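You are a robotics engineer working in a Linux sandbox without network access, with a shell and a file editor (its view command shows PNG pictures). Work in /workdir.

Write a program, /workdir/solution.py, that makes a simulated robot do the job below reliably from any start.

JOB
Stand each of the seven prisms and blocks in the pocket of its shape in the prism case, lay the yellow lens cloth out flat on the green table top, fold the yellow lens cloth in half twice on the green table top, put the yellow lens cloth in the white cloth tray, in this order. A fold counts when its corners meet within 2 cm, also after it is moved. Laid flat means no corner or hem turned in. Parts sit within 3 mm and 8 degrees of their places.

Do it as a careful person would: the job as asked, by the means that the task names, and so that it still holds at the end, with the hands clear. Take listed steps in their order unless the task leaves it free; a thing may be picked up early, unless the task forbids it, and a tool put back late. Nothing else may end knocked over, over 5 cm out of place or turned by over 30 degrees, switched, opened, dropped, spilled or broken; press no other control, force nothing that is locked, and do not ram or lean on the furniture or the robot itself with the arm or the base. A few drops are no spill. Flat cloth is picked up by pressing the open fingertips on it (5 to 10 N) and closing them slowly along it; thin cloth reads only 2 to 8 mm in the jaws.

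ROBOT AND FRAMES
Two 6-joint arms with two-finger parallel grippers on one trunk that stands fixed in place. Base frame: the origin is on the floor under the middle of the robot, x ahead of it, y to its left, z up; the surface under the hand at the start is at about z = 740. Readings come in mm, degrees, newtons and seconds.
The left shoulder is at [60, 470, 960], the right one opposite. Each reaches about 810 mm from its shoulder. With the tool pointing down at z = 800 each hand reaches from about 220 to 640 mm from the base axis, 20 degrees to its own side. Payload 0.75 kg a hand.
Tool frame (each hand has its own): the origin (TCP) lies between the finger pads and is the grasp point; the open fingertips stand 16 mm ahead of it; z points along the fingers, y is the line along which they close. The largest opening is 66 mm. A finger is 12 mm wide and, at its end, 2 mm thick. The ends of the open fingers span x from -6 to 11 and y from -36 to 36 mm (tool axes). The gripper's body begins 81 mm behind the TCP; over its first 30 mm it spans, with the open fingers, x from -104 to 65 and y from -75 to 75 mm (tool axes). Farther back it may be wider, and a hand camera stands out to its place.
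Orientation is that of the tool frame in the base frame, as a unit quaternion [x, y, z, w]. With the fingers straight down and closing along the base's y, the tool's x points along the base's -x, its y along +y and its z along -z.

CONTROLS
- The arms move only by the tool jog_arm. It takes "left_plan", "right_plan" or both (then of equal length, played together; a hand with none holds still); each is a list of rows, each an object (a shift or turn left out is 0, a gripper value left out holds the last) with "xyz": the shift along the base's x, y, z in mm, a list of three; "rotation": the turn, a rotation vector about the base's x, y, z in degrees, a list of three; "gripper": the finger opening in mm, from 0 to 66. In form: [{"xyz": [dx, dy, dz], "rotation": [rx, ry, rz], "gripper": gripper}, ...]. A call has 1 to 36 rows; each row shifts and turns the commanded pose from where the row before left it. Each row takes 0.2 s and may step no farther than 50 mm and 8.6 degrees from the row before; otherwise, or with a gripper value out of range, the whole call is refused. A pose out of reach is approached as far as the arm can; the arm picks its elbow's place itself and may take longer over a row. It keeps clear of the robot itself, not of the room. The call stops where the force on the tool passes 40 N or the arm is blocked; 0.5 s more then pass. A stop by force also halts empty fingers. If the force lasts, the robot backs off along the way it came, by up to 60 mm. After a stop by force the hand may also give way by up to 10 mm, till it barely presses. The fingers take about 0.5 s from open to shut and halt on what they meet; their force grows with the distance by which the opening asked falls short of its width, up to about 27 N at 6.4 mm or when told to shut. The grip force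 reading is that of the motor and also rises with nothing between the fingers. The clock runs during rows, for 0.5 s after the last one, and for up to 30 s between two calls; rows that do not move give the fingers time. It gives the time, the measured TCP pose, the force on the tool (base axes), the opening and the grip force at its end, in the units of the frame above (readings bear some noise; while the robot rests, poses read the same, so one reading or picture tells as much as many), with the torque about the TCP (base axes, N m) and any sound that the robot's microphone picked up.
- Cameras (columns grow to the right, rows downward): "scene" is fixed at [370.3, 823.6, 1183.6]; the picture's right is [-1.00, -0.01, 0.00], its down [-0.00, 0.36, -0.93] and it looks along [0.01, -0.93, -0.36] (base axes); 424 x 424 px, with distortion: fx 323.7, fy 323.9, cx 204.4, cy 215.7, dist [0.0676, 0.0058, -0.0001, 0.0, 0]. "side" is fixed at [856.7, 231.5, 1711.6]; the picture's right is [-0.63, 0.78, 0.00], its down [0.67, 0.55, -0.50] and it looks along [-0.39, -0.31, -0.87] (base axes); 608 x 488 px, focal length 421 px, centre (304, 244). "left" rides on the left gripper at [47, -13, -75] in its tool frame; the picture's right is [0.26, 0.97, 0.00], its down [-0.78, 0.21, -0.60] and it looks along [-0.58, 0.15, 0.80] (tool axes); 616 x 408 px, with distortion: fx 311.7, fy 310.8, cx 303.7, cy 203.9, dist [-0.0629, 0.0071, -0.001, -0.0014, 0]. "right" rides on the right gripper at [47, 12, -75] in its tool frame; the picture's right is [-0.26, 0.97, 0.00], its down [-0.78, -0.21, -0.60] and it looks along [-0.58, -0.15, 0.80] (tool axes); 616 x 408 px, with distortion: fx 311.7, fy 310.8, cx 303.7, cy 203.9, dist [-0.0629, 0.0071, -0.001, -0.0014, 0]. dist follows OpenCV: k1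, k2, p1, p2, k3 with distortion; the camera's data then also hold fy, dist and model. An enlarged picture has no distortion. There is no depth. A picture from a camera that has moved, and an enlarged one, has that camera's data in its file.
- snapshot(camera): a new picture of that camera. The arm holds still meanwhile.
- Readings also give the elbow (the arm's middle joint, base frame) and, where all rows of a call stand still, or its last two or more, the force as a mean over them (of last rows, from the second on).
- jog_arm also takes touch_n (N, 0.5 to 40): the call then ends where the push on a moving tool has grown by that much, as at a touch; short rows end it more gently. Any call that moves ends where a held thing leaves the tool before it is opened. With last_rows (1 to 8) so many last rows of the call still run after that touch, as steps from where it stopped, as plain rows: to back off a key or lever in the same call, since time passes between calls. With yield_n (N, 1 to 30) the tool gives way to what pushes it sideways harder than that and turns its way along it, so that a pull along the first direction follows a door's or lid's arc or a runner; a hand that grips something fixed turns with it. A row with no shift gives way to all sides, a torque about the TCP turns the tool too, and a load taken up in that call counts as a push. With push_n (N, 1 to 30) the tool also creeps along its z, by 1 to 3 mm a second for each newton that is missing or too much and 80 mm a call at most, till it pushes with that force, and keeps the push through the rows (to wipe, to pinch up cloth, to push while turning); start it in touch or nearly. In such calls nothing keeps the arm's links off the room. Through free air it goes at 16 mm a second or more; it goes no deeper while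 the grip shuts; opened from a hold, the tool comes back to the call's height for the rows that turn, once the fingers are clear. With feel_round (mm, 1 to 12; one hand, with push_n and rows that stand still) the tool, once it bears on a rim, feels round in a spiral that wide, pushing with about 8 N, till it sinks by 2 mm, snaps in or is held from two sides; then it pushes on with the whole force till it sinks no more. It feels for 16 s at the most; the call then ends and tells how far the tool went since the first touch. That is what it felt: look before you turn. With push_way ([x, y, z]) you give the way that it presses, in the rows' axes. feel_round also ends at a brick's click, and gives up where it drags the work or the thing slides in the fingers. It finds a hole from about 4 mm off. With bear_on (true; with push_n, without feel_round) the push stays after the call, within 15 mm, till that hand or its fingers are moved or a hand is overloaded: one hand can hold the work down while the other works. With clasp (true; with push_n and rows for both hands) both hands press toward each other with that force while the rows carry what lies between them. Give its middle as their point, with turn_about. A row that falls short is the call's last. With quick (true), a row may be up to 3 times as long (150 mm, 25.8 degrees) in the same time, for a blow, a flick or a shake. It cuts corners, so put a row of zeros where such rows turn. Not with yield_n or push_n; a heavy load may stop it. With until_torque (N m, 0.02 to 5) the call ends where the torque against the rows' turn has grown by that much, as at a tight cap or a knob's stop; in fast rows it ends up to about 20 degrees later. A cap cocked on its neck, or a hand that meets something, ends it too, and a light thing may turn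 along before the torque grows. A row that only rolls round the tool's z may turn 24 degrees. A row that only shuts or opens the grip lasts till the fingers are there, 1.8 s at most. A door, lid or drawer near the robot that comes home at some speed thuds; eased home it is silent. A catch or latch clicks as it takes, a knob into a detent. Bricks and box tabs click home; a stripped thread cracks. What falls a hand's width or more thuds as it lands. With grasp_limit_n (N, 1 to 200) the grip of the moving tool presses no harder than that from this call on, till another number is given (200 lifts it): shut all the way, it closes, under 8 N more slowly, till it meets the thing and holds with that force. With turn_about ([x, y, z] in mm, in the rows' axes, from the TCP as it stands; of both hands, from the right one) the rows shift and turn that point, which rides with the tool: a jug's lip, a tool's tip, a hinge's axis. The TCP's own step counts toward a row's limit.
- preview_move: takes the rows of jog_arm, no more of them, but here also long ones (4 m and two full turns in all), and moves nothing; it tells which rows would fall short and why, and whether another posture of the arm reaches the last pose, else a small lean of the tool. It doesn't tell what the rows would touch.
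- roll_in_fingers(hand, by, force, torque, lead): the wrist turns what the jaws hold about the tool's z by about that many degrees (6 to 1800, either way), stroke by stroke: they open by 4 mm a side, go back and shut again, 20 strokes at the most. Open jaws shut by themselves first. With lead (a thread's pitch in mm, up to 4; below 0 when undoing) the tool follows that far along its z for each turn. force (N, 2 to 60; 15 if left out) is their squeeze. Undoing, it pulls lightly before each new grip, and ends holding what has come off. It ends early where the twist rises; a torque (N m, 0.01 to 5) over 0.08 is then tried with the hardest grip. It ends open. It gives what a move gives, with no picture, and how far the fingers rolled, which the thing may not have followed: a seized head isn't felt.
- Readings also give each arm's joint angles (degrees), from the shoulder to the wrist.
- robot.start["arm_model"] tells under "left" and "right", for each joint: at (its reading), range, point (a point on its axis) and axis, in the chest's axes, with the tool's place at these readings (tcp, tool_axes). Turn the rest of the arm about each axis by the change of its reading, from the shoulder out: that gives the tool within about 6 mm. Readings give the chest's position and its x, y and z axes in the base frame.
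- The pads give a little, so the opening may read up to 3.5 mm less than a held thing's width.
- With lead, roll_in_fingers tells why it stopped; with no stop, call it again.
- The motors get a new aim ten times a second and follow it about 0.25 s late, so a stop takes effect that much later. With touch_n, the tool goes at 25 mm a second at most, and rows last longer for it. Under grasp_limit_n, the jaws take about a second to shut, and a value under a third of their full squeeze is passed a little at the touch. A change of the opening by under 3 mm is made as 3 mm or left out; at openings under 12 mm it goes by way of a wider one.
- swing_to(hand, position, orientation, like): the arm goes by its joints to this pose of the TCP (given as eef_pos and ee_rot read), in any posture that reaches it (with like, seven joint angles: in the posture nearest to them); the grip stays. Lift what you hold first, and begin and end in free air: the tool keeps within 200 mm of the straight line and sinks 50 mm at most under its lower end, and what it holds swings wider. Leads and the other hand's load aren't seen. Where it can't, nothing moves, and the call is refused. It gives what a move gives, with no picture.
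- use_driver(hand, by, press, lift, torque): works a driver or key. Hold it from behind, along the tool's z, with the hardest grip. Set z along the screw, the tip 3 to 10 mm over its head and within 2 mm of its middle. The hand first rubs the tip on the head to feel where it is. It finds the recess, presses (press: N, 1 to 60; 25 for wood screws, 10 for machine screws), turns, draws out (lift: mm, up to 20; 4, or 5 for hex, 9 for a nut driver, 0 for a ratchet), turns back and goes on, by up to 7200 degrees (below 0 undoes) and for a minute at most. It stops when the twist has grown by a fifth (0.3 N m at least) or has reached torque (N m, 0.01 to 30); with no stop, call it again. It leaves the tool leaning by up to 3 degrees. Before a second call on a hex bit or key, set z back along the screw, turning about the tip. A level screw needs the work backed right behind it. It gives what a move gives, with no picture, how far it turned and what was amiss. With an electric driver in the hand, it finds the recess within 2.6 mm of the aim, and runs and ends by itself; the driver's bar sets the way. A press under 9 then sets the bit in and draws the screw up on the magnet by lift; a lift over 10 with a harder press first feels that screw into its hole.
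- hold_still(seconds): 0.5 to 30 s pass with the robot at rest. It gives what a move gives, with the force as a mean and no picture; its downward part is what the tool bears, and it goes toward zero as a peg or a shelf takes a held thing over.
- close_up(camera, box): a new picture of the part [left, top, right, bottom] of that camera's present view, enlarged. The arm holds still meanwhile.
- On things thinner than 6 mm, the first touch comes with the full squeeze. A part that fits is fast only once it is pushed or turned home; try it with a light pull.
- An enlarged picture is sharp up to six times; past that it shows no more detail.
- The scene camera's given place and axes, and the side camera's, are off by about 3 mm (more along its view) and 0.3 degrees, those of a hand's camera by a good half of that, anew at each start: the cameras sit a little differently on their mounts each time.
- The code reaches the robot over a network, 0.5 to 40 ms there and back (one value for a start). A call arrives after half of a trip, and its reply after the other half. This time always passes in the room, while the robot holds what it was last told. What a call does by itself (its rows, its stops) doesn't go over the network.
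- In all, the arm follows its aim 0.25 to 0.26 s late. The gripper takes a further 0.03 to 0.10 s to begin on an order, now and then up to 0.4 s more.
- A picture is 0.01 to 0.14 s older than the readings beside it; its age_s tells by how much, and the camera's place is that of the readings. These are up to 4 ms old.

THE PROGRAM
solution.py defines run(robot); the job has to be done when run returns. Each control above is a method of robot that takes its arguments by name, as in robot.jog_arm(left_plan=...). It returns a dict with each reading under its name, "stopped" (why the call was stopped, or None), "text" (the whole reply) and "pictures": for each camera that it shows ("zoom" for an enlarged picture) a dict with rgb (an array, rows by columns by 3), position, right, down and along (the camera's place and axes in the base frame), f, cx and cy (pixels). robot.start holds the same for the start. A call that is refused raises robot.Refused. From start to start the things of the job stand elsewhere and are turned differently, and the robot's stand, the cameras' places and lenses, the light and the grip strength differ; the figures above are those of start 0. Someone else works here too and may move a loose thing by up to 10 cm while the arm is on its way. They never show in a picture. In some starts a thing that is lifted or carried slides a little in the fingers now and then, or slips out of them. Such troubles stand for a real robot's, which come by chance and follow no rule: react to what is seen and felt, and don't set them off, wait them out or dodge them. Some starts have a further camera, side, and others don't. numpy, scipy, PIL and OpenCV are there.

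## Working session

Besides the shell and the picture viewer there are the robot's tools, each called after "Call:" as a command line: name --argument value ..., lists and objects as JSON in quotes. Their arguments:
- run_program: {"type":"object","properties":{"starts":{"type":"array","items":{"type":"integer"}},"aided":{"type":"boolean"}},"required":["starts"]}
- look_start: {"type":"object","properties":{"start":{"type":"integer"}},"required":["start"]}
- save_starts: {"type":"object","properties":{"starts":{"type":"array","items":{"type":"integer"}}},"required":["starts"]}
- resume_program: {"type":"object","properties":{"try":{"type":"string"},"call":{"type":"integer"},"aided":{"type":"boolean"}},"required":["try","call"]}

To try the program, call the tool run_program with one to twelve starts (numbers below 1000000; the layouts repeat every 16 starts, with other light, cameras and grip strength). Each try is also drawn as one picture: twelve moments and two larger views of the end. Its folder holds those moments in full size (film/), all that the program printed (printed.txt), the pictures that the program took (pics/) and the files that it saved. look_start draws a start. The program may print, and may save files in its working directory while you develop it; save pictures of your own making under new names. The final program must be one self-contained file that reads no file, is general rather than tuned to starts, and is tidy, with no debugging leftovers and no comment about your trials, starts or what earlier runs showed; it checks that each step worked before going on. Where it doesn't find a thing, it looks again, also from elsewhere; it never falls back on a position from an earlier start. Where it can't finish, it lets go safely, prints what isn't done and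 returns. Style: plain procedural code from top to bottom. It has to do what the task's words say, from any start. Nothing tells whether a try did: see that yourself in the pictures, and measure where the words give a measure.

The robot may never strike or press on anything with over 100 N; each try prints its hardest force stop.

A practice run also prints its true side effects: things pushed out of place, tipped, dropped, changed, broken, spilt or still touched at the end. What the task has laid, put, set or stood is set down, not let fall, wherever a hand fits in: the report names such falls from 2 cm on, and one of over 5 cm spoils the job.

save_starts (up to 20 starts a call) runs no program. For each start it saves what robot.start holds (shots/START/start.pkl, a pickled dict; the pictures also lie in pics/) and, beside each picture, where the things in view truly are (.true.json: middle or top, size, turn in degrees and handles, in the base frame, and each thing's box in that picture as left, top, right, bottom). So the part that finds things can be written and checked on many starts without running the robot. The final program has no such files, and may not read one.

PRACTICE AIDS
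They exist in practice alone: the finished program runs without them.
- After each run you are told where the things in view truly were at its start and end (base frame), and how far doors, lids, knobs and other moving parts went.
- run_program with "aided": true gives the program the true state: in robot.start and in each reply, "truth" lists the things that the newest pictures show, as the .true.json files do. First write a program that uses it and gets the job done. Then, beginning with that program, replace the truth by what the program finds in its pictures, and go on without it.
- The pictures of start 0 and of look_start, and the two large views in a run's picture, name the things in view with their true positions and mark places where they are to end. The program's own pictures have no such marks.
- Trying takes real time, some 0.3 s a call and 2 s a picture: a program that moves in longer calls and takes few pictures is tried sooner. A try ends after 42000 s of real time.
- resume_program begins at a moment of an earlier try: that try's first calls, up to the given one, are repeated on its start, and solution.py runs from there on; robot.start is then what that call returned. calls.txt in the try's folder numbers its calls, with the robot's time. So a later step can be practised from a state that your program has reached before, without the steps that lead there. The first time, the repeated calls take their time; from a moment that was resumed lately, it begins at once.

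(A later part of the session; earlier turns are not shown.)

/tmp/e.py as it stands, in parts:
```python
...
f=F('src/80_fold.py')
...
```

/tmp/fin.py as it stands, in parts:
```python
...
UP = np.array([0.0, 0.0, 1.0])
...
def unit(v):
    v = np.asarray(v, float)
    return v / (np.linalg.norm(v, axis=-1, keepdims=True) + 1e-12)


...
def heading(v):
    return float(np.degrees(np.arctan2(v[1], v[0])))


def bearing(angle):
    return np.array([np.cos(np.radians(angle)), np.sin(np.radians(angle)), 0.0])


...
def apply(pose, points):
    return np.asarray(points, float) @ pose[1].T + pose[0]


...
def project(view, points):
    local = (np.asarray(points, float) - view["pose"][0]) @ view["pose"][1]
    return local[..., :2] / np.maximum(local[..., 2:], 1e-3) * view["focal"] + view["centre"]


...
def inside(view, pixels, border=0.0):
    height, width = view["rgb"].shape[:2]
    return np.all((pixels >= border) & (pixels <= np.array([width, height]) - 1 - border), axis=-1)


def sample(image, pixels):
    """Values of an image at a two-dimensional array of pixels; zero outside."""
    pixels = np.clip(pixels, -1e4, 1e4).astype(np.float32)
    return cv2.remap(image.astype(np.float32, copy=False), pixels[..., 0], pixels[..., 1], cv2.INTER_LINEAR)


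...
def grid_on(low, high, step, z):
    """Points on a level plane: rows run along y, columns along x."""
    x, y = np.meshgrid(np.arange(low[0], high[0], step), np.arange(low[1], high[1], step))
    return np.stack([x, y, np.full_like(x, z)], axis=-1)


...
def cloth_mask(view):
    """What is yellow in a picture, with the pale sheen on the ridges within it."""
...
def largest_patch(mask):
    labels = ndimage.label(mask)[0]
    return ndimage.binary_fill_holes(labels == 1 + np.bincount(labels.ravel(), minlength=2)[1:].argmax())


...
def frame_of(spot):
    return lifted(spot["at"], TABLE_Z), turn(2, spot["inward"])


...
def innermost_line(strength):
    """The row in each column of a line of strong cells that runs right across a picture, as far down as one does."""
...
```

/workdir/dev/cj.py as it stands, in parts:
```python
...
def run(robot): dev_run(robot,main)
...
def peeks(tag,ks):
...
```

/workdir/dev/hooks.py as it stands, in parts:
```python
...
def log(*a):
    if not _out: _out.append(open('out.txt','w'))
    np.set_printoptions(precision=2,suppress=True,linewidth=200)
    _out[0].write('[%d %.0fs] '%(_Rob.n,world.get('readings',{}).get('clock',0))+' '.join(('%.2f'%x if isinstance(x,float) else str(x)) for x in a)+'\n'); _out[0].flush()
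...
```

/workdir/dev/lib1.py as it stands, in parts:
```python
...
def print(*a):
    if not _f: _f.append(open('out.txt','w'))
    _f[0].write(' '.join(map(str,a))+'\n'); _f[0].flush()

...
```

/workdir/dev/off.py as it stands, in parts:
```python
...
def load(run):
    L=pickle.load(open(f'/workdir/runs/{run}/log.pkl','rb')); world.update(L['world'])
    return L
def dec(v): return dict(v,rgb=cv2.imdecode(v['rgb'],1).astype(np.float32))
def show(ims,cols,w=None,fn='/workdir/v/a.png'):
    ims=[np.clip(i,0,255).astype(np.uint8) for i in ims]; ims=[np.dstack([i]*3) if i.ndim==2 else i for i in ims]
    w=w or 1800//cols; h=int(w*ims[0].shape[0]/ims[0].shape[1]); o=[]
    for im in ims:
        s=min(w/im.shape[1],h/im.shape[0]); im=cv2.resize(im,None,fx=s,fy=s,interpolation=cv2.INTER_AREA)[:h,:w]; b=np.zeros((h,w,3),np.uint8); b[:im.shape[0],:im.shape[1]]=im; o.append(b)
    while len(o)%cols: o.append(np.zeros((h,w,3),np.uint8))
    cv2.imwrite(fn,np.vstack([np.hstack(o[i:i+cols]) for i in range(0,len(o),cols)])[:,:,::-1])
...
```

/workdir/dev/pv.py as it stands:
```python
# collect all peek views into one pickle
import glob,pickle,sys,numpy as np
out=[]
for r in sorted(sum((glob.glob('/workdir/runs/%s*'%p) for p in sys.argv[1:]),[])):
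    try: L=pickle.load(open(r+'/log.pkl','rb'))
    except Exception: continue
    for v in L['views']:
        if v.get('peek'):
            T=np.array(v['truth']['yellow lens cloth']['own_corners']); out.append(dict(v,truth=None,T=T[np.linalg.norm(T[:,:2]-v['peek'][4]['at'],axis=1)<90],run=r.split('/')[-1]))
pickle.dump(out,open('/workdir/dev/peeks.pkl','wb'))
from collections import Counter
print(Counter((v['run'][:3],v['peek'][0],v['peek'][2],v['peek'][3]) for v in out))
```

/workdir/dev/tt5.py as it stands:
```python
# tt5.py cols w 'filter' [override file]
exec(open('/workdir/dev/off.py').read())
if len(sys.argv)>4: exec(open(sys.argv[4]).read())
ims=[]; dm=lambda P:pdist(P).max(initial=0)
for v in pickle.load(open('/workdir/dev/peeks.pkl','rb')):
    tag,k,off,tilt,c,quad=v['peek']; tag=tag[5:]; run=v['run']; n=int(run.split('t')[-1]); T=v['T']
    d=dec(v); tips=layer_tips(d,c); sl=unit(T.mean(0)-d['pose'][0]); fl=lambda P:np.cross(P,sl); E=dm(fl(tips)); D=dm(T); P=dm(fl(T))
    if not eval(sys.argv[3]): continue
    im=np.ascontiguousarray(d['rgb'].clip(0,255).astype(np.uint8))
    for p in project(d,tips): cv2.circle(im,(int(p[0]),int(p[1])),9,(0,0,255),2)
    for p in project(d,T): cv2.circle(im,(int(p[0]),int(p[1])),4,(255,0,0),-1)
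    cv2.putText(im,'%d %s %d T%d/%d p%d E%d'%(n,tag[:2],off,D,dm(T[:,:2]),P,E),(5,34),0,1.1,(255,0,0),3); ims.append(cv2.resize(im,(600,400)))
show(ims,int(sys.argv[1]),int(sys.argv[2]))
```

View /workdir/v/a.png

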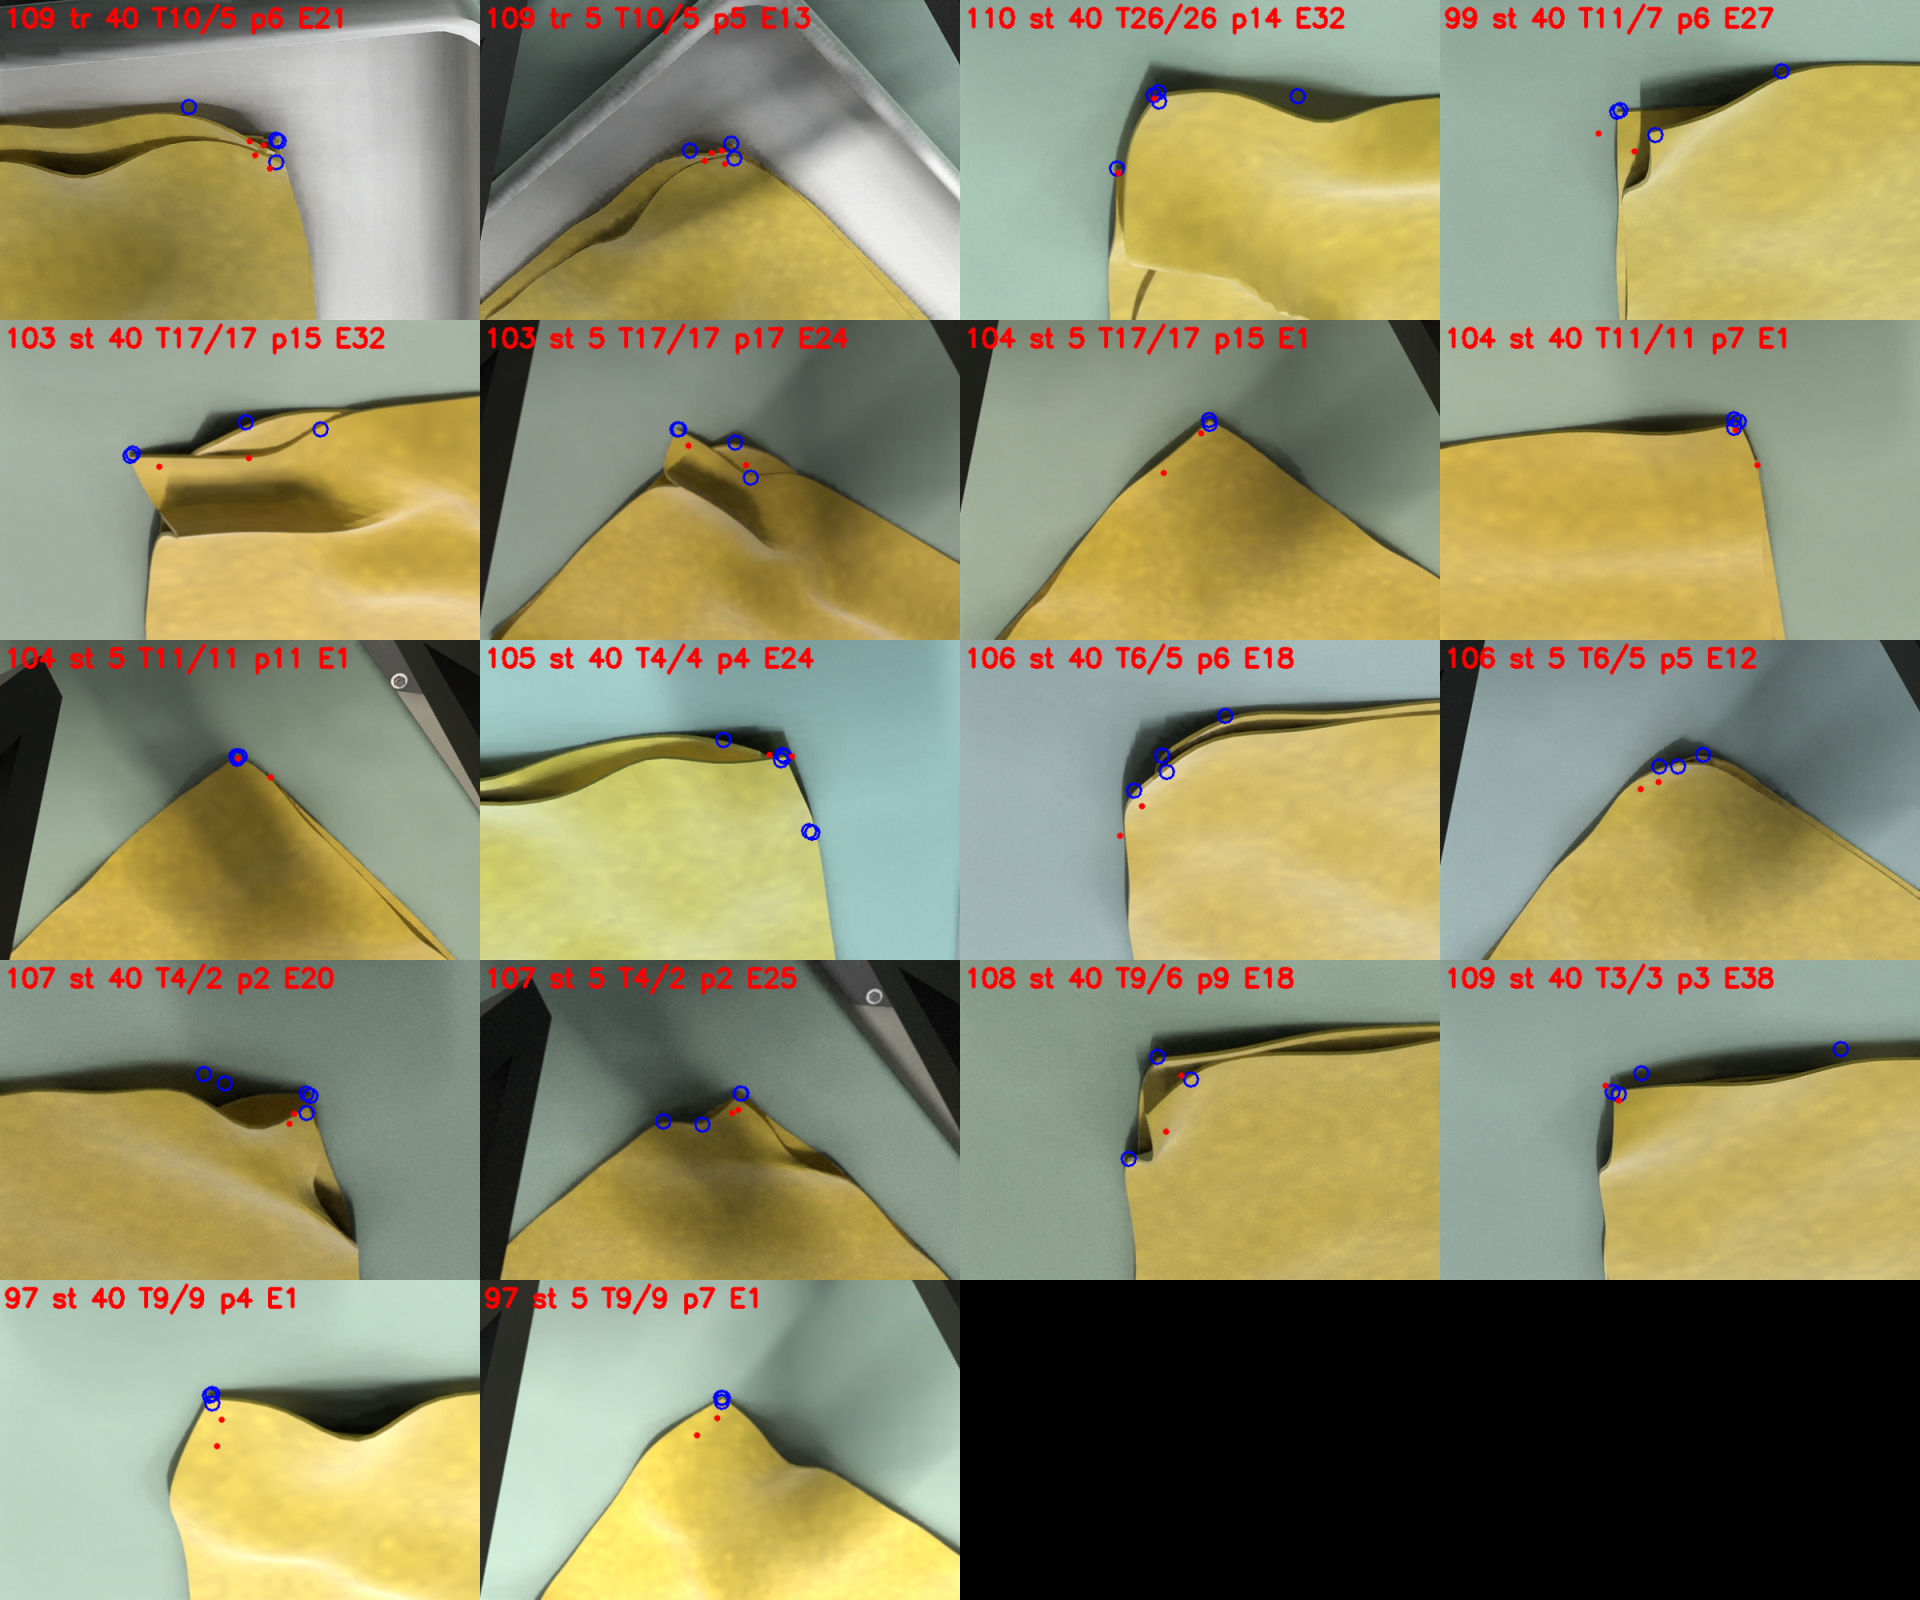

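```bash
cd /workdir && cat > dev/so.py <<'E'
# offsets of upper tip from lower tip at strip corners (from peeks): along strip (+ = ahead), across (+ = overshoot)
exec(open('/workdir/dev/off.py').read())
for r in sorted(sum((glob.glob('/workdir/runs/%s*'%p) for p in sys.argv[1:]),[])):
    L=pickle.load(open(r+'/log.pkl','rb')); low=None; s=''
    for v in L['views']:
        tag=v.get('result')
        if not tag: continue
        T=np.array(v['truth']['yellow lens cloth']['own_corners'])
        if tag=='brought' and pdist(T).min()>200:
            o=np.argsort(-T[:,0]); f=sorted(o[:2],key=lambda k:-T[k,1]); n=sorted(o[2:],key=lambda k:-T[k,1]); low=[f[0],n[0],n[1],f[1]]; s+='\n'+r.split('/')[-1][:3]+' %3s'%r.split('t')[-1]
        elif low and tag=='strip':
            a=unit((T[low[0]]-T[low[3]])*[1,1,0]); b=np.cross(a,UP); A=np.array([a,b,UP])
            s+=' far %-15s near %-15s'%((A@(T[low[1]]-T[low[0]])).round().astype(int).tolist(),(A@(T[low[2]]-T[low[3]])).round().astype(int).tolist())
        elif low and tag in('fold2','stowed','end') and pdist(T).max()<80:
            h=heading(T.mean(0)-np.array(v['truth']['yellow lens cloth']['centre'])); A=np.array([bearing(h+45),bearing(h-45),UP])
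            s+=' | %s D%d '%(tag,pdist(T).max())+' '.join('%+d,%+d'%tuple((A@(T[k]-T[low[0]]))[:2].round()) for k in low[1:])
    print(s,end='')
E
python3 dev/so.py 113 114 | cut -c1-200; echo; grep -B12 -A3 "in tray" runs/114_start99/out.txt | cut -c1-200; grep -B8 "verdict False" runs/114_start109/out.txt | cut -c1-220
```

```text
113 109 far [-2, 3, 13]     near [7, 21, 7]     
113 109 far [6, -3, 0]      near [-1, -4, 1]     | fold2 D14 +6,-1 +9,-2 +5,+0 | stowed D10 +1,-3 +5,-1 +0,+1
113 110 far [-5, 26, 5]     near [3, 25, 1]     
113  96
113  99 far [-6, 5, 8]      near [4, 17, 0]     
114 100 far [2, 0, 1]       near [4, -4, 10]    
114 101 far [-20, -14, 7]   near [4, -8, 5]     
114 102 far [2, -9, 0]      near [-1, -2, 1]     | fold2 D12 -5,-2 +3,-9 -2,-2 | stowed D12 -4,-3 +2,-10 -5,-2 | end D12 -4,-3 +2,-10 -5,-2
114 103 far [15, -9, -5]    near [21, 25, 10]   
114 104 far [-2, 17, -1]    near [3, 11, 1]     
114 104 far [1, 4, 1]       near [5, 13, 7]     
114 105 far [-1, -2, 1]     near [-4, -2, -1]   
114 106 far [4, -3, 4]      near [10, 0, 10]    
114 107 far [3, -1, 1]      near [1, 2, 4]      
114 108 far [3, -6, 7]      near [4, 9, 0]      
114 108 far [2, -5, 3]      near [-1, -1, 1]     | fold2 D10 +4,-3 +4,+0 -5,+2
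114 109
114 109 far [2, 3, -1]      near [-4, 23, 0]    
114  97 far [-1, 9, 1]      near [0, -1, 1]     
114  99 far [8, -6, 2]      near [5, -2, 8]      | fold2 D9 +9,-3 +7,-6 +4,-1

[263 503s]    verdict True true 10
[264 506s]  stow (-103, -15, 29) [  0.  13.  36.  62.  87.  96. 101. 108. 116. 126. 146. 165. 165.]
[266 511s]  inspect {'r': ([441.0, -17.0], [439.0, -19.0], -103, -15, 29)}
[271 519s] PINCH r 2 13 off 30 lean -15 ang 90 r 588 k1 d193 z0 open 3.70 touch [30. 10.] pin [26. 15.]
[271 519s]     pinch () -> True open 66.0 3.7
[272 521s] RES tow max 12 ['1/0: +2 -7 -6', '2/0: +10 -1 -6', '2/1: +8 +6 +0', '3/0: +4 +4 -4', '3/1: +2 +11 +2', '3/2: -6 +5 +2']
[273 526s] RES tow max 12 ['1/0: +7 -1 -7', '2/0: +5 +8 -7', '2/1: -2 +9 +0', '3/0: -2 +5 -5', '3/1: -9 +6 +2', '3/2: -7 -3 +2']
[274 530s] RES tow max 13 ['1/0: +2 +0 -11', '2/0: +0 +7 -11', '2/1: -2 +7 +0', '3/0: -7 +1 -6', '3/1: -9 +1 +5', '3/2: -7 -6 +5']
[275 533s] RES tow max 12 ['1/0: -3 +4 -4', '2/0: -9 +5 -2', '2/1: -6 +1 +2', '3/0: -10 -6 -2', '3/1: -7 -10 +2', '3/2: -1 -11 +0']
[276 535s] RES tow max 12 ['1/0: -2 +4 -3', '2/0: -9 +5 -2', '2/1: -7 +1 +1', '3/0: -9 -6 -1', '3/1: -7 -10 +2', '3/2: +0 -11 +1']
[278 538s]   stow () -> True open 66.0 24.1
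[282 542s] SEE area 0.22 [141. 138. 124. 103.] 23.00 ([[392, -339, 748], [388, -337, 745], [382, -336, 746], [381, -346, 747]], 0.23, 782.0)
[282 542s]   in tray -10.56
[282 542s] stow_packet () -> False open 66.0 66.0
[282 542s] OUT 2
[284 544s] SEE area 0.21 [138. 140. 123. 103.] 22.51 ([[392, -339, 748], [388, -337, 745], [382, -336, 746], [381, -346, 747]], 0.23, 782.0)
[164 316s] PINCH r 1 14 off 0 lean 15 ang 90 r 401 k0 d4 z8 open 1.60 touch [35.  3.] pin [38.  3.]
[164 316s]   pinch () -> True open 1.6 1.6
[166 321s]   aim left [13.  3.] True
[167 321s]   aim right [-16.  -0.] True
[173 332s]   REL let go  |l 1:-5 +16 z0 2:+3 +13 z4 |r 0:+7 +5 z3 3:+1 +2 z9
[173 332s] fold_over () -> True open 16.1 16.1
[176 335s] SEE area 0.40 [118. 297. 108. 295.] 15.34 ([[536, -140, 744], [598, 136, 741], [590, 133, 745], [542, -142, 750]], 0.45, 758.0)
[176 335s] MEASURES [137. 292. 109. 291.] 7
[176 335s]    verdict False true 9
```

```bash
cd /workdir && diff src_v10/87_folds.py src/87_folds.py | grep -A8 -B3 "over_rim" | cut -c1-200; cat dev/tp.py | cut -c1-220; for n in 112 113 114; do python3 dev/tp.py $n | cut -c1-160; done; for r in 113_start110 113_start99 114_start103 114_start104 114_start109; do echo == $r; grep -E "aim |REL| fold \{" runs/$r/out.txt | cut -c1-150 | head -22; done
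```

```text
---
>     return max(spreads) if max(spreads, default=0.0) > 1.8 else np.inf
183,184c187,188
<     over_rim = apply(world["tray"], [[-75, 185, 14], [-75, 155, 48], [-75, 100, 54], [-65, 25, 50], [-35, -28, 44],
<                                      [10, -48, 36], [52, -52, 26], [52, -52, 10]])
---
>     over_rim = apply(world["tray"], [[-75, 185, 14], [-75, 155, 48], [-75, 100, 54], [-68, 22, 50], [-45, -38, 44],
>                                      [0, -60, 36], [44, -61, 26], [44, -61, 10]])
# packet pose in the tray
exec(open('/workdir/dev/off.py').read())
for r in sorted(sum((glob.glob('/workdir/runs/%s*'%p) for p in sys.argv[1:]),[])):
    run=r.split('/')[-1]; L=load(run)
    for v in L['views']:
        t=v['truth'].get('yellow lens cloth'); tr=v['truth'].get('white cloth tray')
        if v.get('result')=='fold2': t0=tr
        if v.get('result')=='stowed':
            f=(np.array(tr['centre']),turn(2,wrap(tr['yaw'],90.))); Q=apply(inverse(f),np.array(t['corners'])); T=apply(inverse(f),np.array(t['own_corners']))
            print(run[-2:],'tray',f[0][:2],round(wrap(tr['yaw'],90.)),'moved',f[0][:2]-t0['centre'][:2],round(wrap(tr['yaw']-t0['yaw'],90.)),'mid',Q.mean(0)[:2].round(),'tips',T.mean(0)[:2].round(),'turn',round(heading(T
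78 tray [ 345. -534.] -12 moved [0. 0.] 0 mid [ 4. 11.] tips [-49.  80.] turn -7 span [-72. -63.] [85. 79.]
80 tray [ 389. -608.] 6 moved [0. 0.] 0 mid [9. 1.] tips [-56.  71.] turn -2 span [-65. -72.] [85. 74.]
81 tray [ 362. -430.] -19 moved [0. 0.] 0 mid [23.  2.] tips [-31.  79.] turn -10 span [-58. -75.] [102.  98.]
82 tray [ 384. -577.] 11 moved [0. 0.] 0 mid [8. 4.] tips [-46.  73.] turn -7 span [-70. -74.] [93. 83.]
83 tray [ 357. -421.] -16 moved [0. 0.] 0 mid [15.  2.] tips [-52.  70.] turn 0 span [-57. -73.] [91. 73.]
83 tray [ 357. -421.] -16 moved [0. 0.] 0 mid [18. 21.] tips [-30.  79.] turn -5 span [-70. -71.] [ 97. 102.]
84 tray [ 390. -533.] 6 moved [0. 0.] 0 mid [13. -3.] tips [-50.  66.] turn -3 span [-56. -80.] [89. 69.]
90 tray [ 386. -413.] 7 moved [0. 0.] 0 mid [17.  7.] tips [-30.  86.] turn -14 span [-57. -70.] [101.  87.]
91 tray [ 411. -466.] 14 moved [0. 0.] 0 mid [13. 13.] tips [-39.  88.] turn -10 span [-75. -73.] [101.  99.]
94 tray [ 350. -533.] -11 moved [0. 0.] 0 mid [-2. -9.] tips [-74.  52.] turn 4 span [-71. -92.] [65. 67.]
94 tray [ 351. -534.] -11 moved [0. 0.] 0 mid [13.  3.] tips [-35.  82.] turn -13 span [-66. -79.] [97. 84.]
09 tray [ 379. -420.] 6 moved [0. 0.] 0 mid [-4. -8.] tips [-69.  62.] turn -2 span [-73. -84.] [70. 66.]
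02 tray [ 402. -424.] 14 moved [0. 0.] 0 mid [11. -6.] tips [-49.  69.] turn -6 span [-66. -84.] [93. 72.]
== 113_start110
[836 1489s]  fold {'l': (-146, 15, (30, 15), 9), 'r': (140, 15, (30, 15), 13)}
[846 1507s]   aim left [-2.  2.] True
[847 1507s]   aim right [-7. -3.] True
[853 1519s]   REL let go  |l 2:+2 +16 z12 3:+3 -11 z0 |r 0:-6 -6 z0 1:-3 -24 z7
[877 1560s]   REL before sweep  |r 0:+7 +16 z0 1:+9 -3 z6
[885 1574s]   REL before tread  |r 0:+14 +17 z0 1:+4 -2 z4
[892 1598s]   REL smoothed  |r 0:+16 +19 z0 1:+0 -1 z1
[894 1602s]   REL before sweep  |r 2:+12 +17 z12 3:+10 -10 z0
[902 1614s]   REL before tread  |r 2:+7 +14 z9 3:+14 -11 z0
[909 1637s]   REL smoothed  |r 2:+0 +11 z5 3:+13 -12 z0
== 113_start99
[497 843s]  fold {'l': (-150, 15, (30, 15), 11), 'r': (134, 15, (30, 15), 7)}
[507 861s]   aim left [ 2. -4.] True
[508 861s]   aim right [-4. -1.] True
[514 871s]   REL let go  |l 0:-1 +2 z0 1:+31 +14 z15 |r 2:+0 -15 z1 3:-4 -6 z0
[531 901s]   REL before sweep  |r 2:+8 -10 z0 3:+5 +2 z0
[538 914s]   REL before tread  |r 2:+7 -11 z0 3:+9 +6 z0
[545 936s]   REL smoothed  |r 2:+4 -7 z0 3:+15 +8 z0
[547 941s]   REL before sweep  |r 0:+0 -5 z0 1:+31 +3 z15
[554 953s]   REL before tread  |r 0:+1 -9 z0 1:+4 -1 z13
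[561 976s]   REL smoothed  |r 0:-4 -13 z0 1:-3 -5 z8
== 114_start103
[173 353s]  fold {'l': (-134, 15, (30, 30), 1), 'r': (136, 15, (30, 15), 10)}
[183 371s]   aim left [2. 4.] True
[184 371s]   aim right [-1.  2.] True
[190 382s]   REL let go  |l 0:+22 -15 z17 3:-10 +12 z8 |r 1:+25 -17 z15 2:+1 +1 z3
[208 413s]   REL before sweep  |r 1:+20 -9 z14 2:-4 +5 z0
[216 427s]   REL before tread  |r 1:+12 -6 z10 2:+1 +11 z2
[224 451s]   REL smoothed  |r 1:-6 -11 z11 2:-7 +7 z1
[226 455s]   REL before sweep  |r 0:+26 -5 z15 3:+11 +9 z8
[234 468s]   REL before tread  |r 0:+12 -5 z2 3:+10 +7 z7
[242 492s]   REL smoothed  |r 0:-16 -10 z0 3:-11 +6 z5
== 114_start104
[160 325s]  fold {'l': (-152, 0, (30, 15), 12), 'r': (133, 15, (30, 15), 6)}
[170 343s]   aim left [1. 1.] True
[171 343s]   aim right [-1. -2.] True
[177 354s]   REL let go  |l 2:-1 +8 z10 3:+5 -4 z7 |r 0:-2 -9 z0 1:+3 -22 z10
[195 384s]   REL before sweep  |r 0:+7 +7 z0 1:+8 -8 z6
[203 398s]   REL before tread  |r 0:+9 +10 z0 1:+2 +0 z0
[209 420s]   REL smoothed  |r 0:+5 +9 z0 1:-1 -1 z0
[211 424s]   REL before sweep  |r 2:+5 +3 z10 3:+13 -10 z7
[219 437s]   REL before tread  |r 2:+4 +1 z5 3:+14 -13 z6
[225 460s]   REL smoothed  |r 2:+2 -2 z3 3:+14 -14 z4
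[364 725s]  fold {'l': (-149, 0, (30, 15), 11), 'r': (151, 15, (30, 15), 12)}
[373 743s]   aim left [12. -4.] True
[374 743s]   aim right [-6.  3.] True
[380 755s]   REL let go  |l 0:-12 +11 z2 1:+2 +7 z13 |r 2:+13 -13 z19 3:+13 +0 z1
[397 784s]   REL before sweep  |r 2:+12 -7 z18 3:+10 +6 z1
[405 798s]   REL before tread  |r 2:+2 -3 z6 3:+10 +9 z0
[411 820s]   REL smoothed  |r 2:-1 -3 z7 3:+7 +9 z0
[413 825s]   REL before sweep  |r 0:+7 +2 z1 1:+21 +3 z13
[420 837s]   REL before tread  |r 0:+9 -4 z1 1:+9 -2 z9
[427 860s]   REL smoothed  |r 0:+0 -4 z0 1:-4 -1 z1
== 114_start109
[148 291s]  fold {'l': (-152, 15, (30, 15), 13), 'r': (134, 15, (30, 15), 6)}
[166 321s]   aim left [13.  3.] True
[167 321s]   aim right [-16.  -0.] True
[173 332s]   REL let go  |l 1:-5 +16 z0 2:+3 +13 z4 |r 0:+7 +5 z3 3:+1 +2 z9
[347 687s]  fold {'l': (-132, 15, (30, 15), 4), 'r': (139, 15, (30, 30), 6)}
[357 705s]   aim left [ 1. -1.] True
[358 705s]   aim right [-4. -6.] True
[364 715s]   REL let go  |l 0:+1 +9 z8 3:+8 +2 z12 |r 1:+6 +7 z0 2:-7 +3 z0
[382 745s]   REL before sweep  |r 1:+10 +7 z0 2:-2 -1 z0
[389 758s]   REL before tread  |r 1:+15 +9 z0 2:-1 -2 z0
[397 782s]   REL smoothed  |r 1:+22 +13 z0 2:+1 +3 z1
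[399 786s]   REL before sweep  |r 0:+2 +0 z9 3:+11 -4 z10
[406 798s]   REL before tread  |r 0:+3 +0 z5 3:+0 +1 z6
[413 822s]   REL smoothed  |r 0:-7 -3 z3 3:-10 -3 z2
```

```bash
cd /workdir && python3 - <<'E'
exec(open('/workdir/dev/off.py').read())
ims=[]
for r,ns in (('114_start99',(260,283)),('114_start108',None)):
    L=load(r)
    if ns is None:
        import re
        n=int(re.search(r'\[(\d+) \d+s\]   in tray',open('runs/%s/out.txt'%r).read())[1]); ns=(n-22,n+1)
    vs=[v for v in L['views'] if ns[0]<=v['n']<=ns[1]]
    for v in vs[-3:]: ims.append(dec(v)['rgb']); print(r,v['n'],v['truth']['white cloth tray']['centre'],v['truth']['white cloth tray']['yaw'],v['truth']['yellow lens cloth']['corners'])
show(ims,3,600)
E
grep -B12 "in tray" runs/114_start108/out.txt | cut -c1-150 | grep -v RES; grep -E "\] tray" runs/114_start99/out.txt
```

```text
114_start99 266 [364.0, -425.0, 752.0] -104.0 [[444.0, -164.0, 750.0], [587.0, -150.0, 741.0], [580.0, -9.0, 741.0], [440.0, -18.0, 753.0]]
114_start99 280 [364.0, -425.0, 752.0] -104.0 [[388.0, -514.0, 771.0], [467.0, -420.0, 749.0], [382.0, -336.0, 746.0], [291.0, -448.0, 745.0]]
114_start99 282 [364.0, -425.0, 752.0] -104.0 [[388.0, -514.0, 771.0], [467.0, -420.0, 749.0], [382.0, -336.0, 746.0], [291.0, -448.0, 745.0]]
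114_start108 458 [372.0, -421.0, 752.0] -84.0 [[426.0, -194.0, 741.0], [570.0, -174.0, 748.0], [558.0, -32.0, 742.0], [414.0, -46.0, 748.0]]
114_start108 472 [372.0, -421.0, 752.0] -84.0 [[426.0, -494.0, 744.0], [468.0, -365.0, 755.0], [343.0, -336.0, 745.0], [315.0, -479.0, 747.0]]
114_start108 474 [372.0, -421.0, 752.0] -84.0 [[426.0, -494.0, 744.0], [468.0, -365.0, 755.0], [343.0, -336.0, 745.0], [315.0, -479.0, 747.0]]
[455 911s]    verdict True true 10
[456 914s]  stow (-101, 0, 27) [  0.  12.  35.  60.  85.  83.  96. 111. 126. 139. 160. 180. 180.]
[458 920s]  inspect {'r': ([421.0, -43.0], [420.0, -46.0], -101, 0, 27)}
[463 928s] PINCH r 2 13 off 30 lean 0 ang 90 r 556 k3 d191 z6 open 2.80 touch [30. 10.] pin [29. 13.]
[463 928s]     pinch () -> True open 66.0 2.8
[470 949s]   stow () -> True open 66.0 23.7
[474 953s] SEE area 0.23 [126. 143. 122. 135.] 19.57 ([[343, -336, 745], [341, -340, 750], [343, -337, 752], [355, -340, 750]], 0.24, 776.0)
[474 953s]   in tray -4.98
[50 88s] tray [ 364. -424.  743.] -13.50
```

View /workdir/v/a.png

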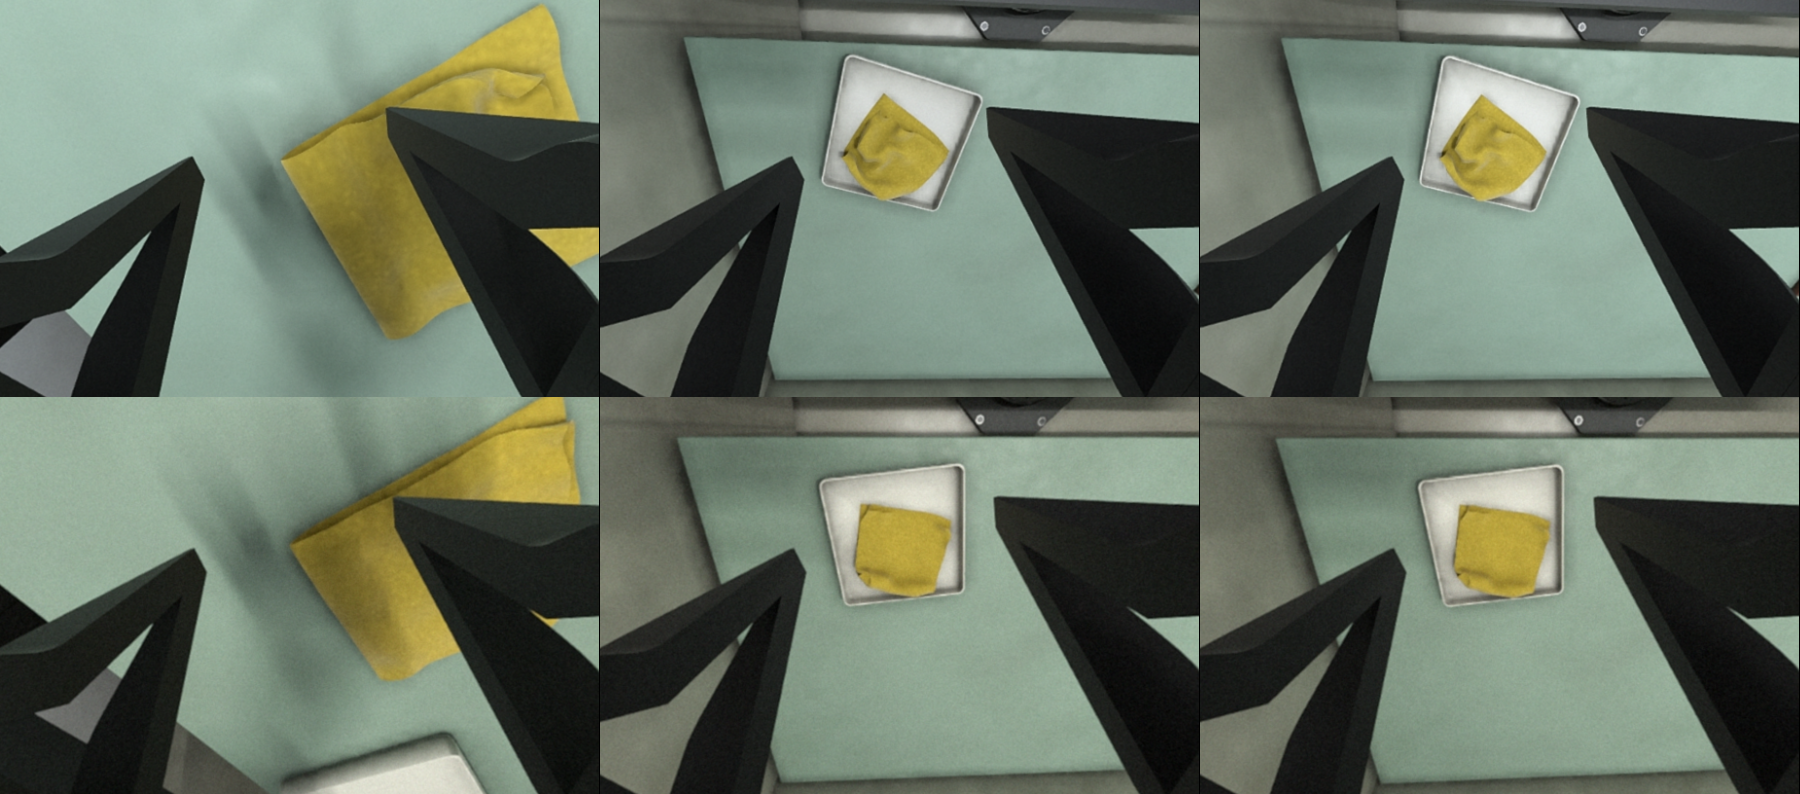

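```bash
cd /workdir && for d in runs/112_* runs/113_start109 runs/114_*; do grep -A3 " stow (-" $d/out.txt | grep -E "stow|PINCH" | sed -E 's/^\[[0-9]+ [0-9]+s\]//; s/\[ *0\..* ([0-9]+)\.\]/\1/' | cut -c1-80 | tr '\n' ' ' | sed "s/^/${d##*t} /;s/$/\n/"; done
```

```text
78   stow (-109, -15, 28) 173  PINCH r 2 13 off 30 lean -15 ang 90 r 599 k0 d184 z0 open 2.70 touch [29. 11.]  
80   stow (-105, 0, 27) [ -0.  14.  37.  63.  89. 118. 124. 131. 139. 152. 171. 188  PINCH r 2 13 off 30 lean 0 ang 90 r 552 k3 d197 z12 open 8.60 touch [30. 12.] p 
81   stow (-109, 0, 26) 166  PINCH r 2 13 off 30 lean 0 ang 90 r 568 k1 d178 z12 open 5.00 touch [31. 10.] p 
82   stow (-111, 0, 25) 182  PINCH r 2 13 off 15 lean 0 ang 90 r 554 k3 d164 z0 open 2.20 touch [33.  5.] pi 
83   stow (-111, 0, 25) 159  PINCH r 2 13 off 15 lean 0 ang 90 r 552 k3 d196 z3 open 2.50 touch [33.  8.] pi   stow (-100, -15, 30) 161  PINCH r 2 13 off 30 lean -15 ang 90 r 609 k1 d167 z2 open 9.90 touch [29. 10.]  
84   stow (-111, 0, 24) 177  PINCH r 2 13 off 15 lean 0 ang 90 r 562 k3 d193 z0 open 2.90 touch [32.  5.] pi 
90   stow (-113, -15, 30) 178  PINCH r 2 13 off 15 lean -15 ang 90 r 581 k3 d188 z15 open 2.40 touch [32. 11.] 
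91   stow (-100, 0, 29) [ -0.  12.  34.  59.  84.  98. 109. 122. 135. 150. 170. 188  PINCH r 2 13 off 30 lean 0 ang 90 r 575 k3 d193 z7 open 3.00 touch [32. 13.] pi 
94   stow (-113, 0, 25) 150  PINCH r 2 13 off 0 lean 0 ang 90 r 562 k1 d191 z3 open 2.70 touch [34.  2.] pin   stow (-108, 0, 24) 159  PINCH r 2 13 off 15 lean 0 ang 90 r 537 k0 d182 z17 open 7.20 touch [32.  7.] p 
109   stow (-112, 0, 26) [ -0.  11.  33.  58.  82.  77.  90. 106. 121. 135. 156. 177  PINCH r 2 13 off 15 lean 0 ang 90 r 548 k1 d196 z1 open 2.50 touch [33.  5.] pi 
102   stow (-107, 0, 25) 179  PINCH r 2 13 off 15 lean 0 ang 90 r 562 k1 d196 z7 open 2.40 touch [32.  6.] pi 
108   stow (-101, 0, 27) 180  PINCH r 2 13 off 30 lean 0 ang 90 r 556 k3 d191 z6 open 2.80 touch [30. 10.] pi 
99   stow (-103, -15, 29) 165  PINCH r 2 13 off 30 lean -15 ang 90 r 588 k1 d193 z0 open 3.70 touch [30. 10.]  
```

```bash
cd /workdir && python3 dev/pv.py 109 112 113 114 >/dev/null; cat > dev/tips3.py <<'E'
REACH=10; ANG=140; DT=0.2; DR=0.35
def layer_tips(view, corner):
    grid = apply(frame_of(corner), grid_on((-30, -40), (65, 40), 0.25, 4.0)).transpose(1, 0, 2)
    pixels = project(view, grid)
    yellow, seen = sample(cloth_mask(view), pixels) > 0.5, inside(view, pixels, 12.0)
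    if not yellow.any() or yellow[seen].all():
        return np.zeros((0, 3))
    red, _, blue = np.log(np.moveaxis(sample(view["rgb"], pixels), -1, 0) + 20.0)
    tint = cv2.GaussianBlur(red - blue, (0, 0), 1.2)
    own, other = np.median(tint[yellow]), np.median(tint[seen & ~yellow])
    shade = np.median(red[yellow]) - cv2.GaussianBlur(red, (0, 0), 1.2)
    cloth = largest_patch(tint > other + (own - other) * np.interp(shade, (-0.1, 0.2, 0.6), (0.35, 0.5, 0.8)))
    step = ndimage.gaussian_filter(np.where(cloth | yellow, red, 3.5), 1.6, order=(1, 0)).clip(0)
    hem = innermost_line(seen * np.minimum(ndimage.white_tophat(step, (17, 1)) / 0.012, 1.0) ** 2)
    line = max(cv2.findContours(cloth.astype(np.uint8), cv2.RETR_EXTERNAL, cv2.CHAIN_APPROX_NONE)[0], key=len)[::-1, 0].astype(float)
    line = ndimage.gaussian_filter1d(line, 2.0, axis=0, mode="wrap")
    ahead, behind = np.roll(line, -REACH, axis=0) - line, np.roll(line, REACH, axis=0) - line
    ang = np.degrees(np.arctan2(behind[:, 1], behind[:, 0]) - np.arctan2(ahead[:, 1], ahead[:, 0])) % 360
    x, y = line.round().astype(int).T
    ok = (ang < ANG) & (ang == ndimage.minimum_filter1d(ang, 15, mode="wrap")) & (y < y.min() + 100) & ndimage.binary_erosion(seen,iterations=4)[y,x]
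    if not ok.any(): ok[y.argmin()] = True
    top = ndimage.uniform_filter1d(hem.astype(float), 5).argmin()
    return np.r_[grid[y[ok], x[ok]], [grid[hem[top], top]]]
E
cat > dev/tt6.py <<'E'
# tt6.py override... : grouped estimates for src and overrides
exec(open('/workdir/dev/off.py').read())
dm=lambda P:pdist(P).max(initial=0); G={}
V=[v for v in pickle.load(open('/workdir/dev/peeks.pkl','rb')) if v['peek'][3]>10]
for j,o in enumerate(sys.argv[1:]):
    for part in o.split(';;'): exec(open(part).read() if part.endswith('.py') else part)
    for v in V:
        tag,k,off,tilt,c,quad=v['peek']; tag=tag[5:]; run=v['run']; n=int(run.split('t')[-1]); T=v['T']
        d=dec(v); tips=layer_tips(d,c); sl=unit(T.mean(0)-d['pose'][0])
        G.setdefault((run[:3],n,tag[:2],round(c['at'][0])),[round(dm(T)),round(dm(T[:,:2])),[[] for _ in sys.argv[1:]]])[2][j].append(round(dm(np.cross(tips,sl))))
for k,g in sorted(G.items(),key=lambda x:(x[0][2]=='st',x[1][0])): print(*k[:3],'%d/%d'%(g[0],g[1]),' | '.join('%-9s'%' '.join(map(str,e)) for e in g[2]))
E
python3 dev/tt6.py pass dev/tips3.py | pr -2 -t -w 130
```

```text
112 83 pa 9/4 6 5	| 6 4					 114 105 st 2/2 4 4	  | 23 4
112 83 tr 10/5 13 11	 | 12 11				 114 108 st 2/1 5 2	  | 3 1
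113 109 tr 10/6 21 13	  | 4 4					 109 37 st 3/3 4 4 4	 | 4 4 3
114 108 pa 10/10 15 14	   | 11 13				 109 39 st 3/2 3	 | 19
114 99 pa 10/10 9 10	  | 9 9					 114 107 st 3/3 4 1	  | 1 1
109 36 pa 11/11 4	  | 4					 113 109 st 4/4 5 5	  | 5 4
114 102 pa 12/10 8	   | 8					 114 104 st 4/4 2 1	  | 1 1
114 102 tr 12/11 9 9	   | 8 8				 114 109 st 4/4 38 1	  | 1 1
109 32 pa 13/8 11 12 9	 | 10 11 9				 114 105 st 5/4 24 1	  | 14 1
109 32 tr 13/10 10 17 15  | 10 16 15				 114 107 st 5/2 20 25	  | 23 14
109 34 tr 13/12 1 13 13	  | 1 12 13				 109 36 st 6/5 24	 | 1
109 40 tr 15/14 1 20 15	  | 1 19 15				 109 37 st 6/6 3	 | 4
113 109 pa 15/9 18 12	  | 13 4				 114 106 st 6/5 19 13	  | 3 5
112 93 pa 16/8 15 10	 | 15 9					 114 108 st 6/5 7 7	  | 6 6
109 34 pa 17/15 21 15	  | 20 38				 109 33 st 7/3 5 3 4	 | 5 3 4
109 37 pa 17/9 11	 | 12					 109 34 st 7/7 7 7 13	 | 6 6 6
109 39 pa 17/16 13	  | 13					 109 34 st 7/6 7 7 5	 | 7 6 5
109 39 tr 17/16 1 24 16	  | 1 24 15				 109 36 st 7/1 6 6 8	 | 6 6 11
109 37 tr 18/10 12 12 13  | 12 12 13				 109 41 st 7/7 6 7	 | 1 7
109 36 tr 19/18 1 19 17	  | 1 19 17				 113 109 st 7/7 7 6	  | 1 1
109 41 pa 19/19 15	  | 9					 109 33 st 8/8 1 7	 | 0 7
112 80 pa 21/19 11 11	  | 10 10				 109 38 st 9/9 3	 | 1
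112 90 tr 21/17 26 12	  | 26 12				 109 39 st 9/3 8 8 9	 | 7 7 9
112 91 tr 22/21 12 14	  | 12 14				 114 102 st 9/9 7 7	  | 7 7
109 33 pa 23/22 24	  | 1					 114 97 st 9/9 1 1	 | 1 1
112 80 tr 24/22 17 16	  | 16 15				 109 32 st 10/9 4 9 10	  | 4 9 10
112 84 tr 24/24 24 22	  | 24 22				 109 38 st 10/8 10 9 19	  | 10 8 9
112 94 tr 24/24 39 24	  | 21 24				 114 108 st 10/7 19 6	   | 19 6
112 78 pa 25/25 1 1	  | 1 1					 114 99 st 10/10 10 9	   | 9 9
112 78 tr 26/25 21 18	  | 21 18				 114 99 st 10/5 12 9	  | 11 8
109 33 tr 27/26 14 18 32  | 14 19 13				 109 35 st 11/10 4 9 1	   | 1 1 1
109 35 tr 28/24 43 27 25  | 31 27 24				 113 99 st 11/8 27 8	  | 7 8
109 41 tr 28/28 24 24 29  | 24 13 12				 114 104 st 12/12 2 1	    | 1 1
109 35 pa 29/25 30	  | 18					 113 109 st 13/4 10 11	   | 10 9
109 40 pa 29/28 12	  | 12					 109 41 st 16/12 17 12 16  | 16 11 15
112 81 tr 36/36 28 29	  | 27 29				 114 104 st 17/17 5 1	    | 1 1
112 82 tr 36/36 25 25	  | 24 25				 114 103 st 18/17 32 25	    | 34 25
112 81 pa 37/37 49 54	  | 49 36				 109 40 st 20/20 1	   | 18
109 32 st 2/1 2 2 2	| 2 2 1					 113 109 st 23/22 14 20	    | 11 19
109 40 st 2/2 3 2 2	| 2 2 1					 114 101 st 25/24 20 13	    | 20 13
114 100 st 2/2 1 1	 | 1 1					 113 110 st 27/26 32 24	    | 1 23
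114 102 st 2/2 1 4	 | 1 3					 109 35 st 32/32 32 29 18  | 32 29 36
```

```bash
cd /workdir && python3 dev/tt5.py 5 400 'tilt>10 and (E>max(P,D)+7 or (E<P-7 and D>20))' dev/tips3.py
```

```text
(no output)
```

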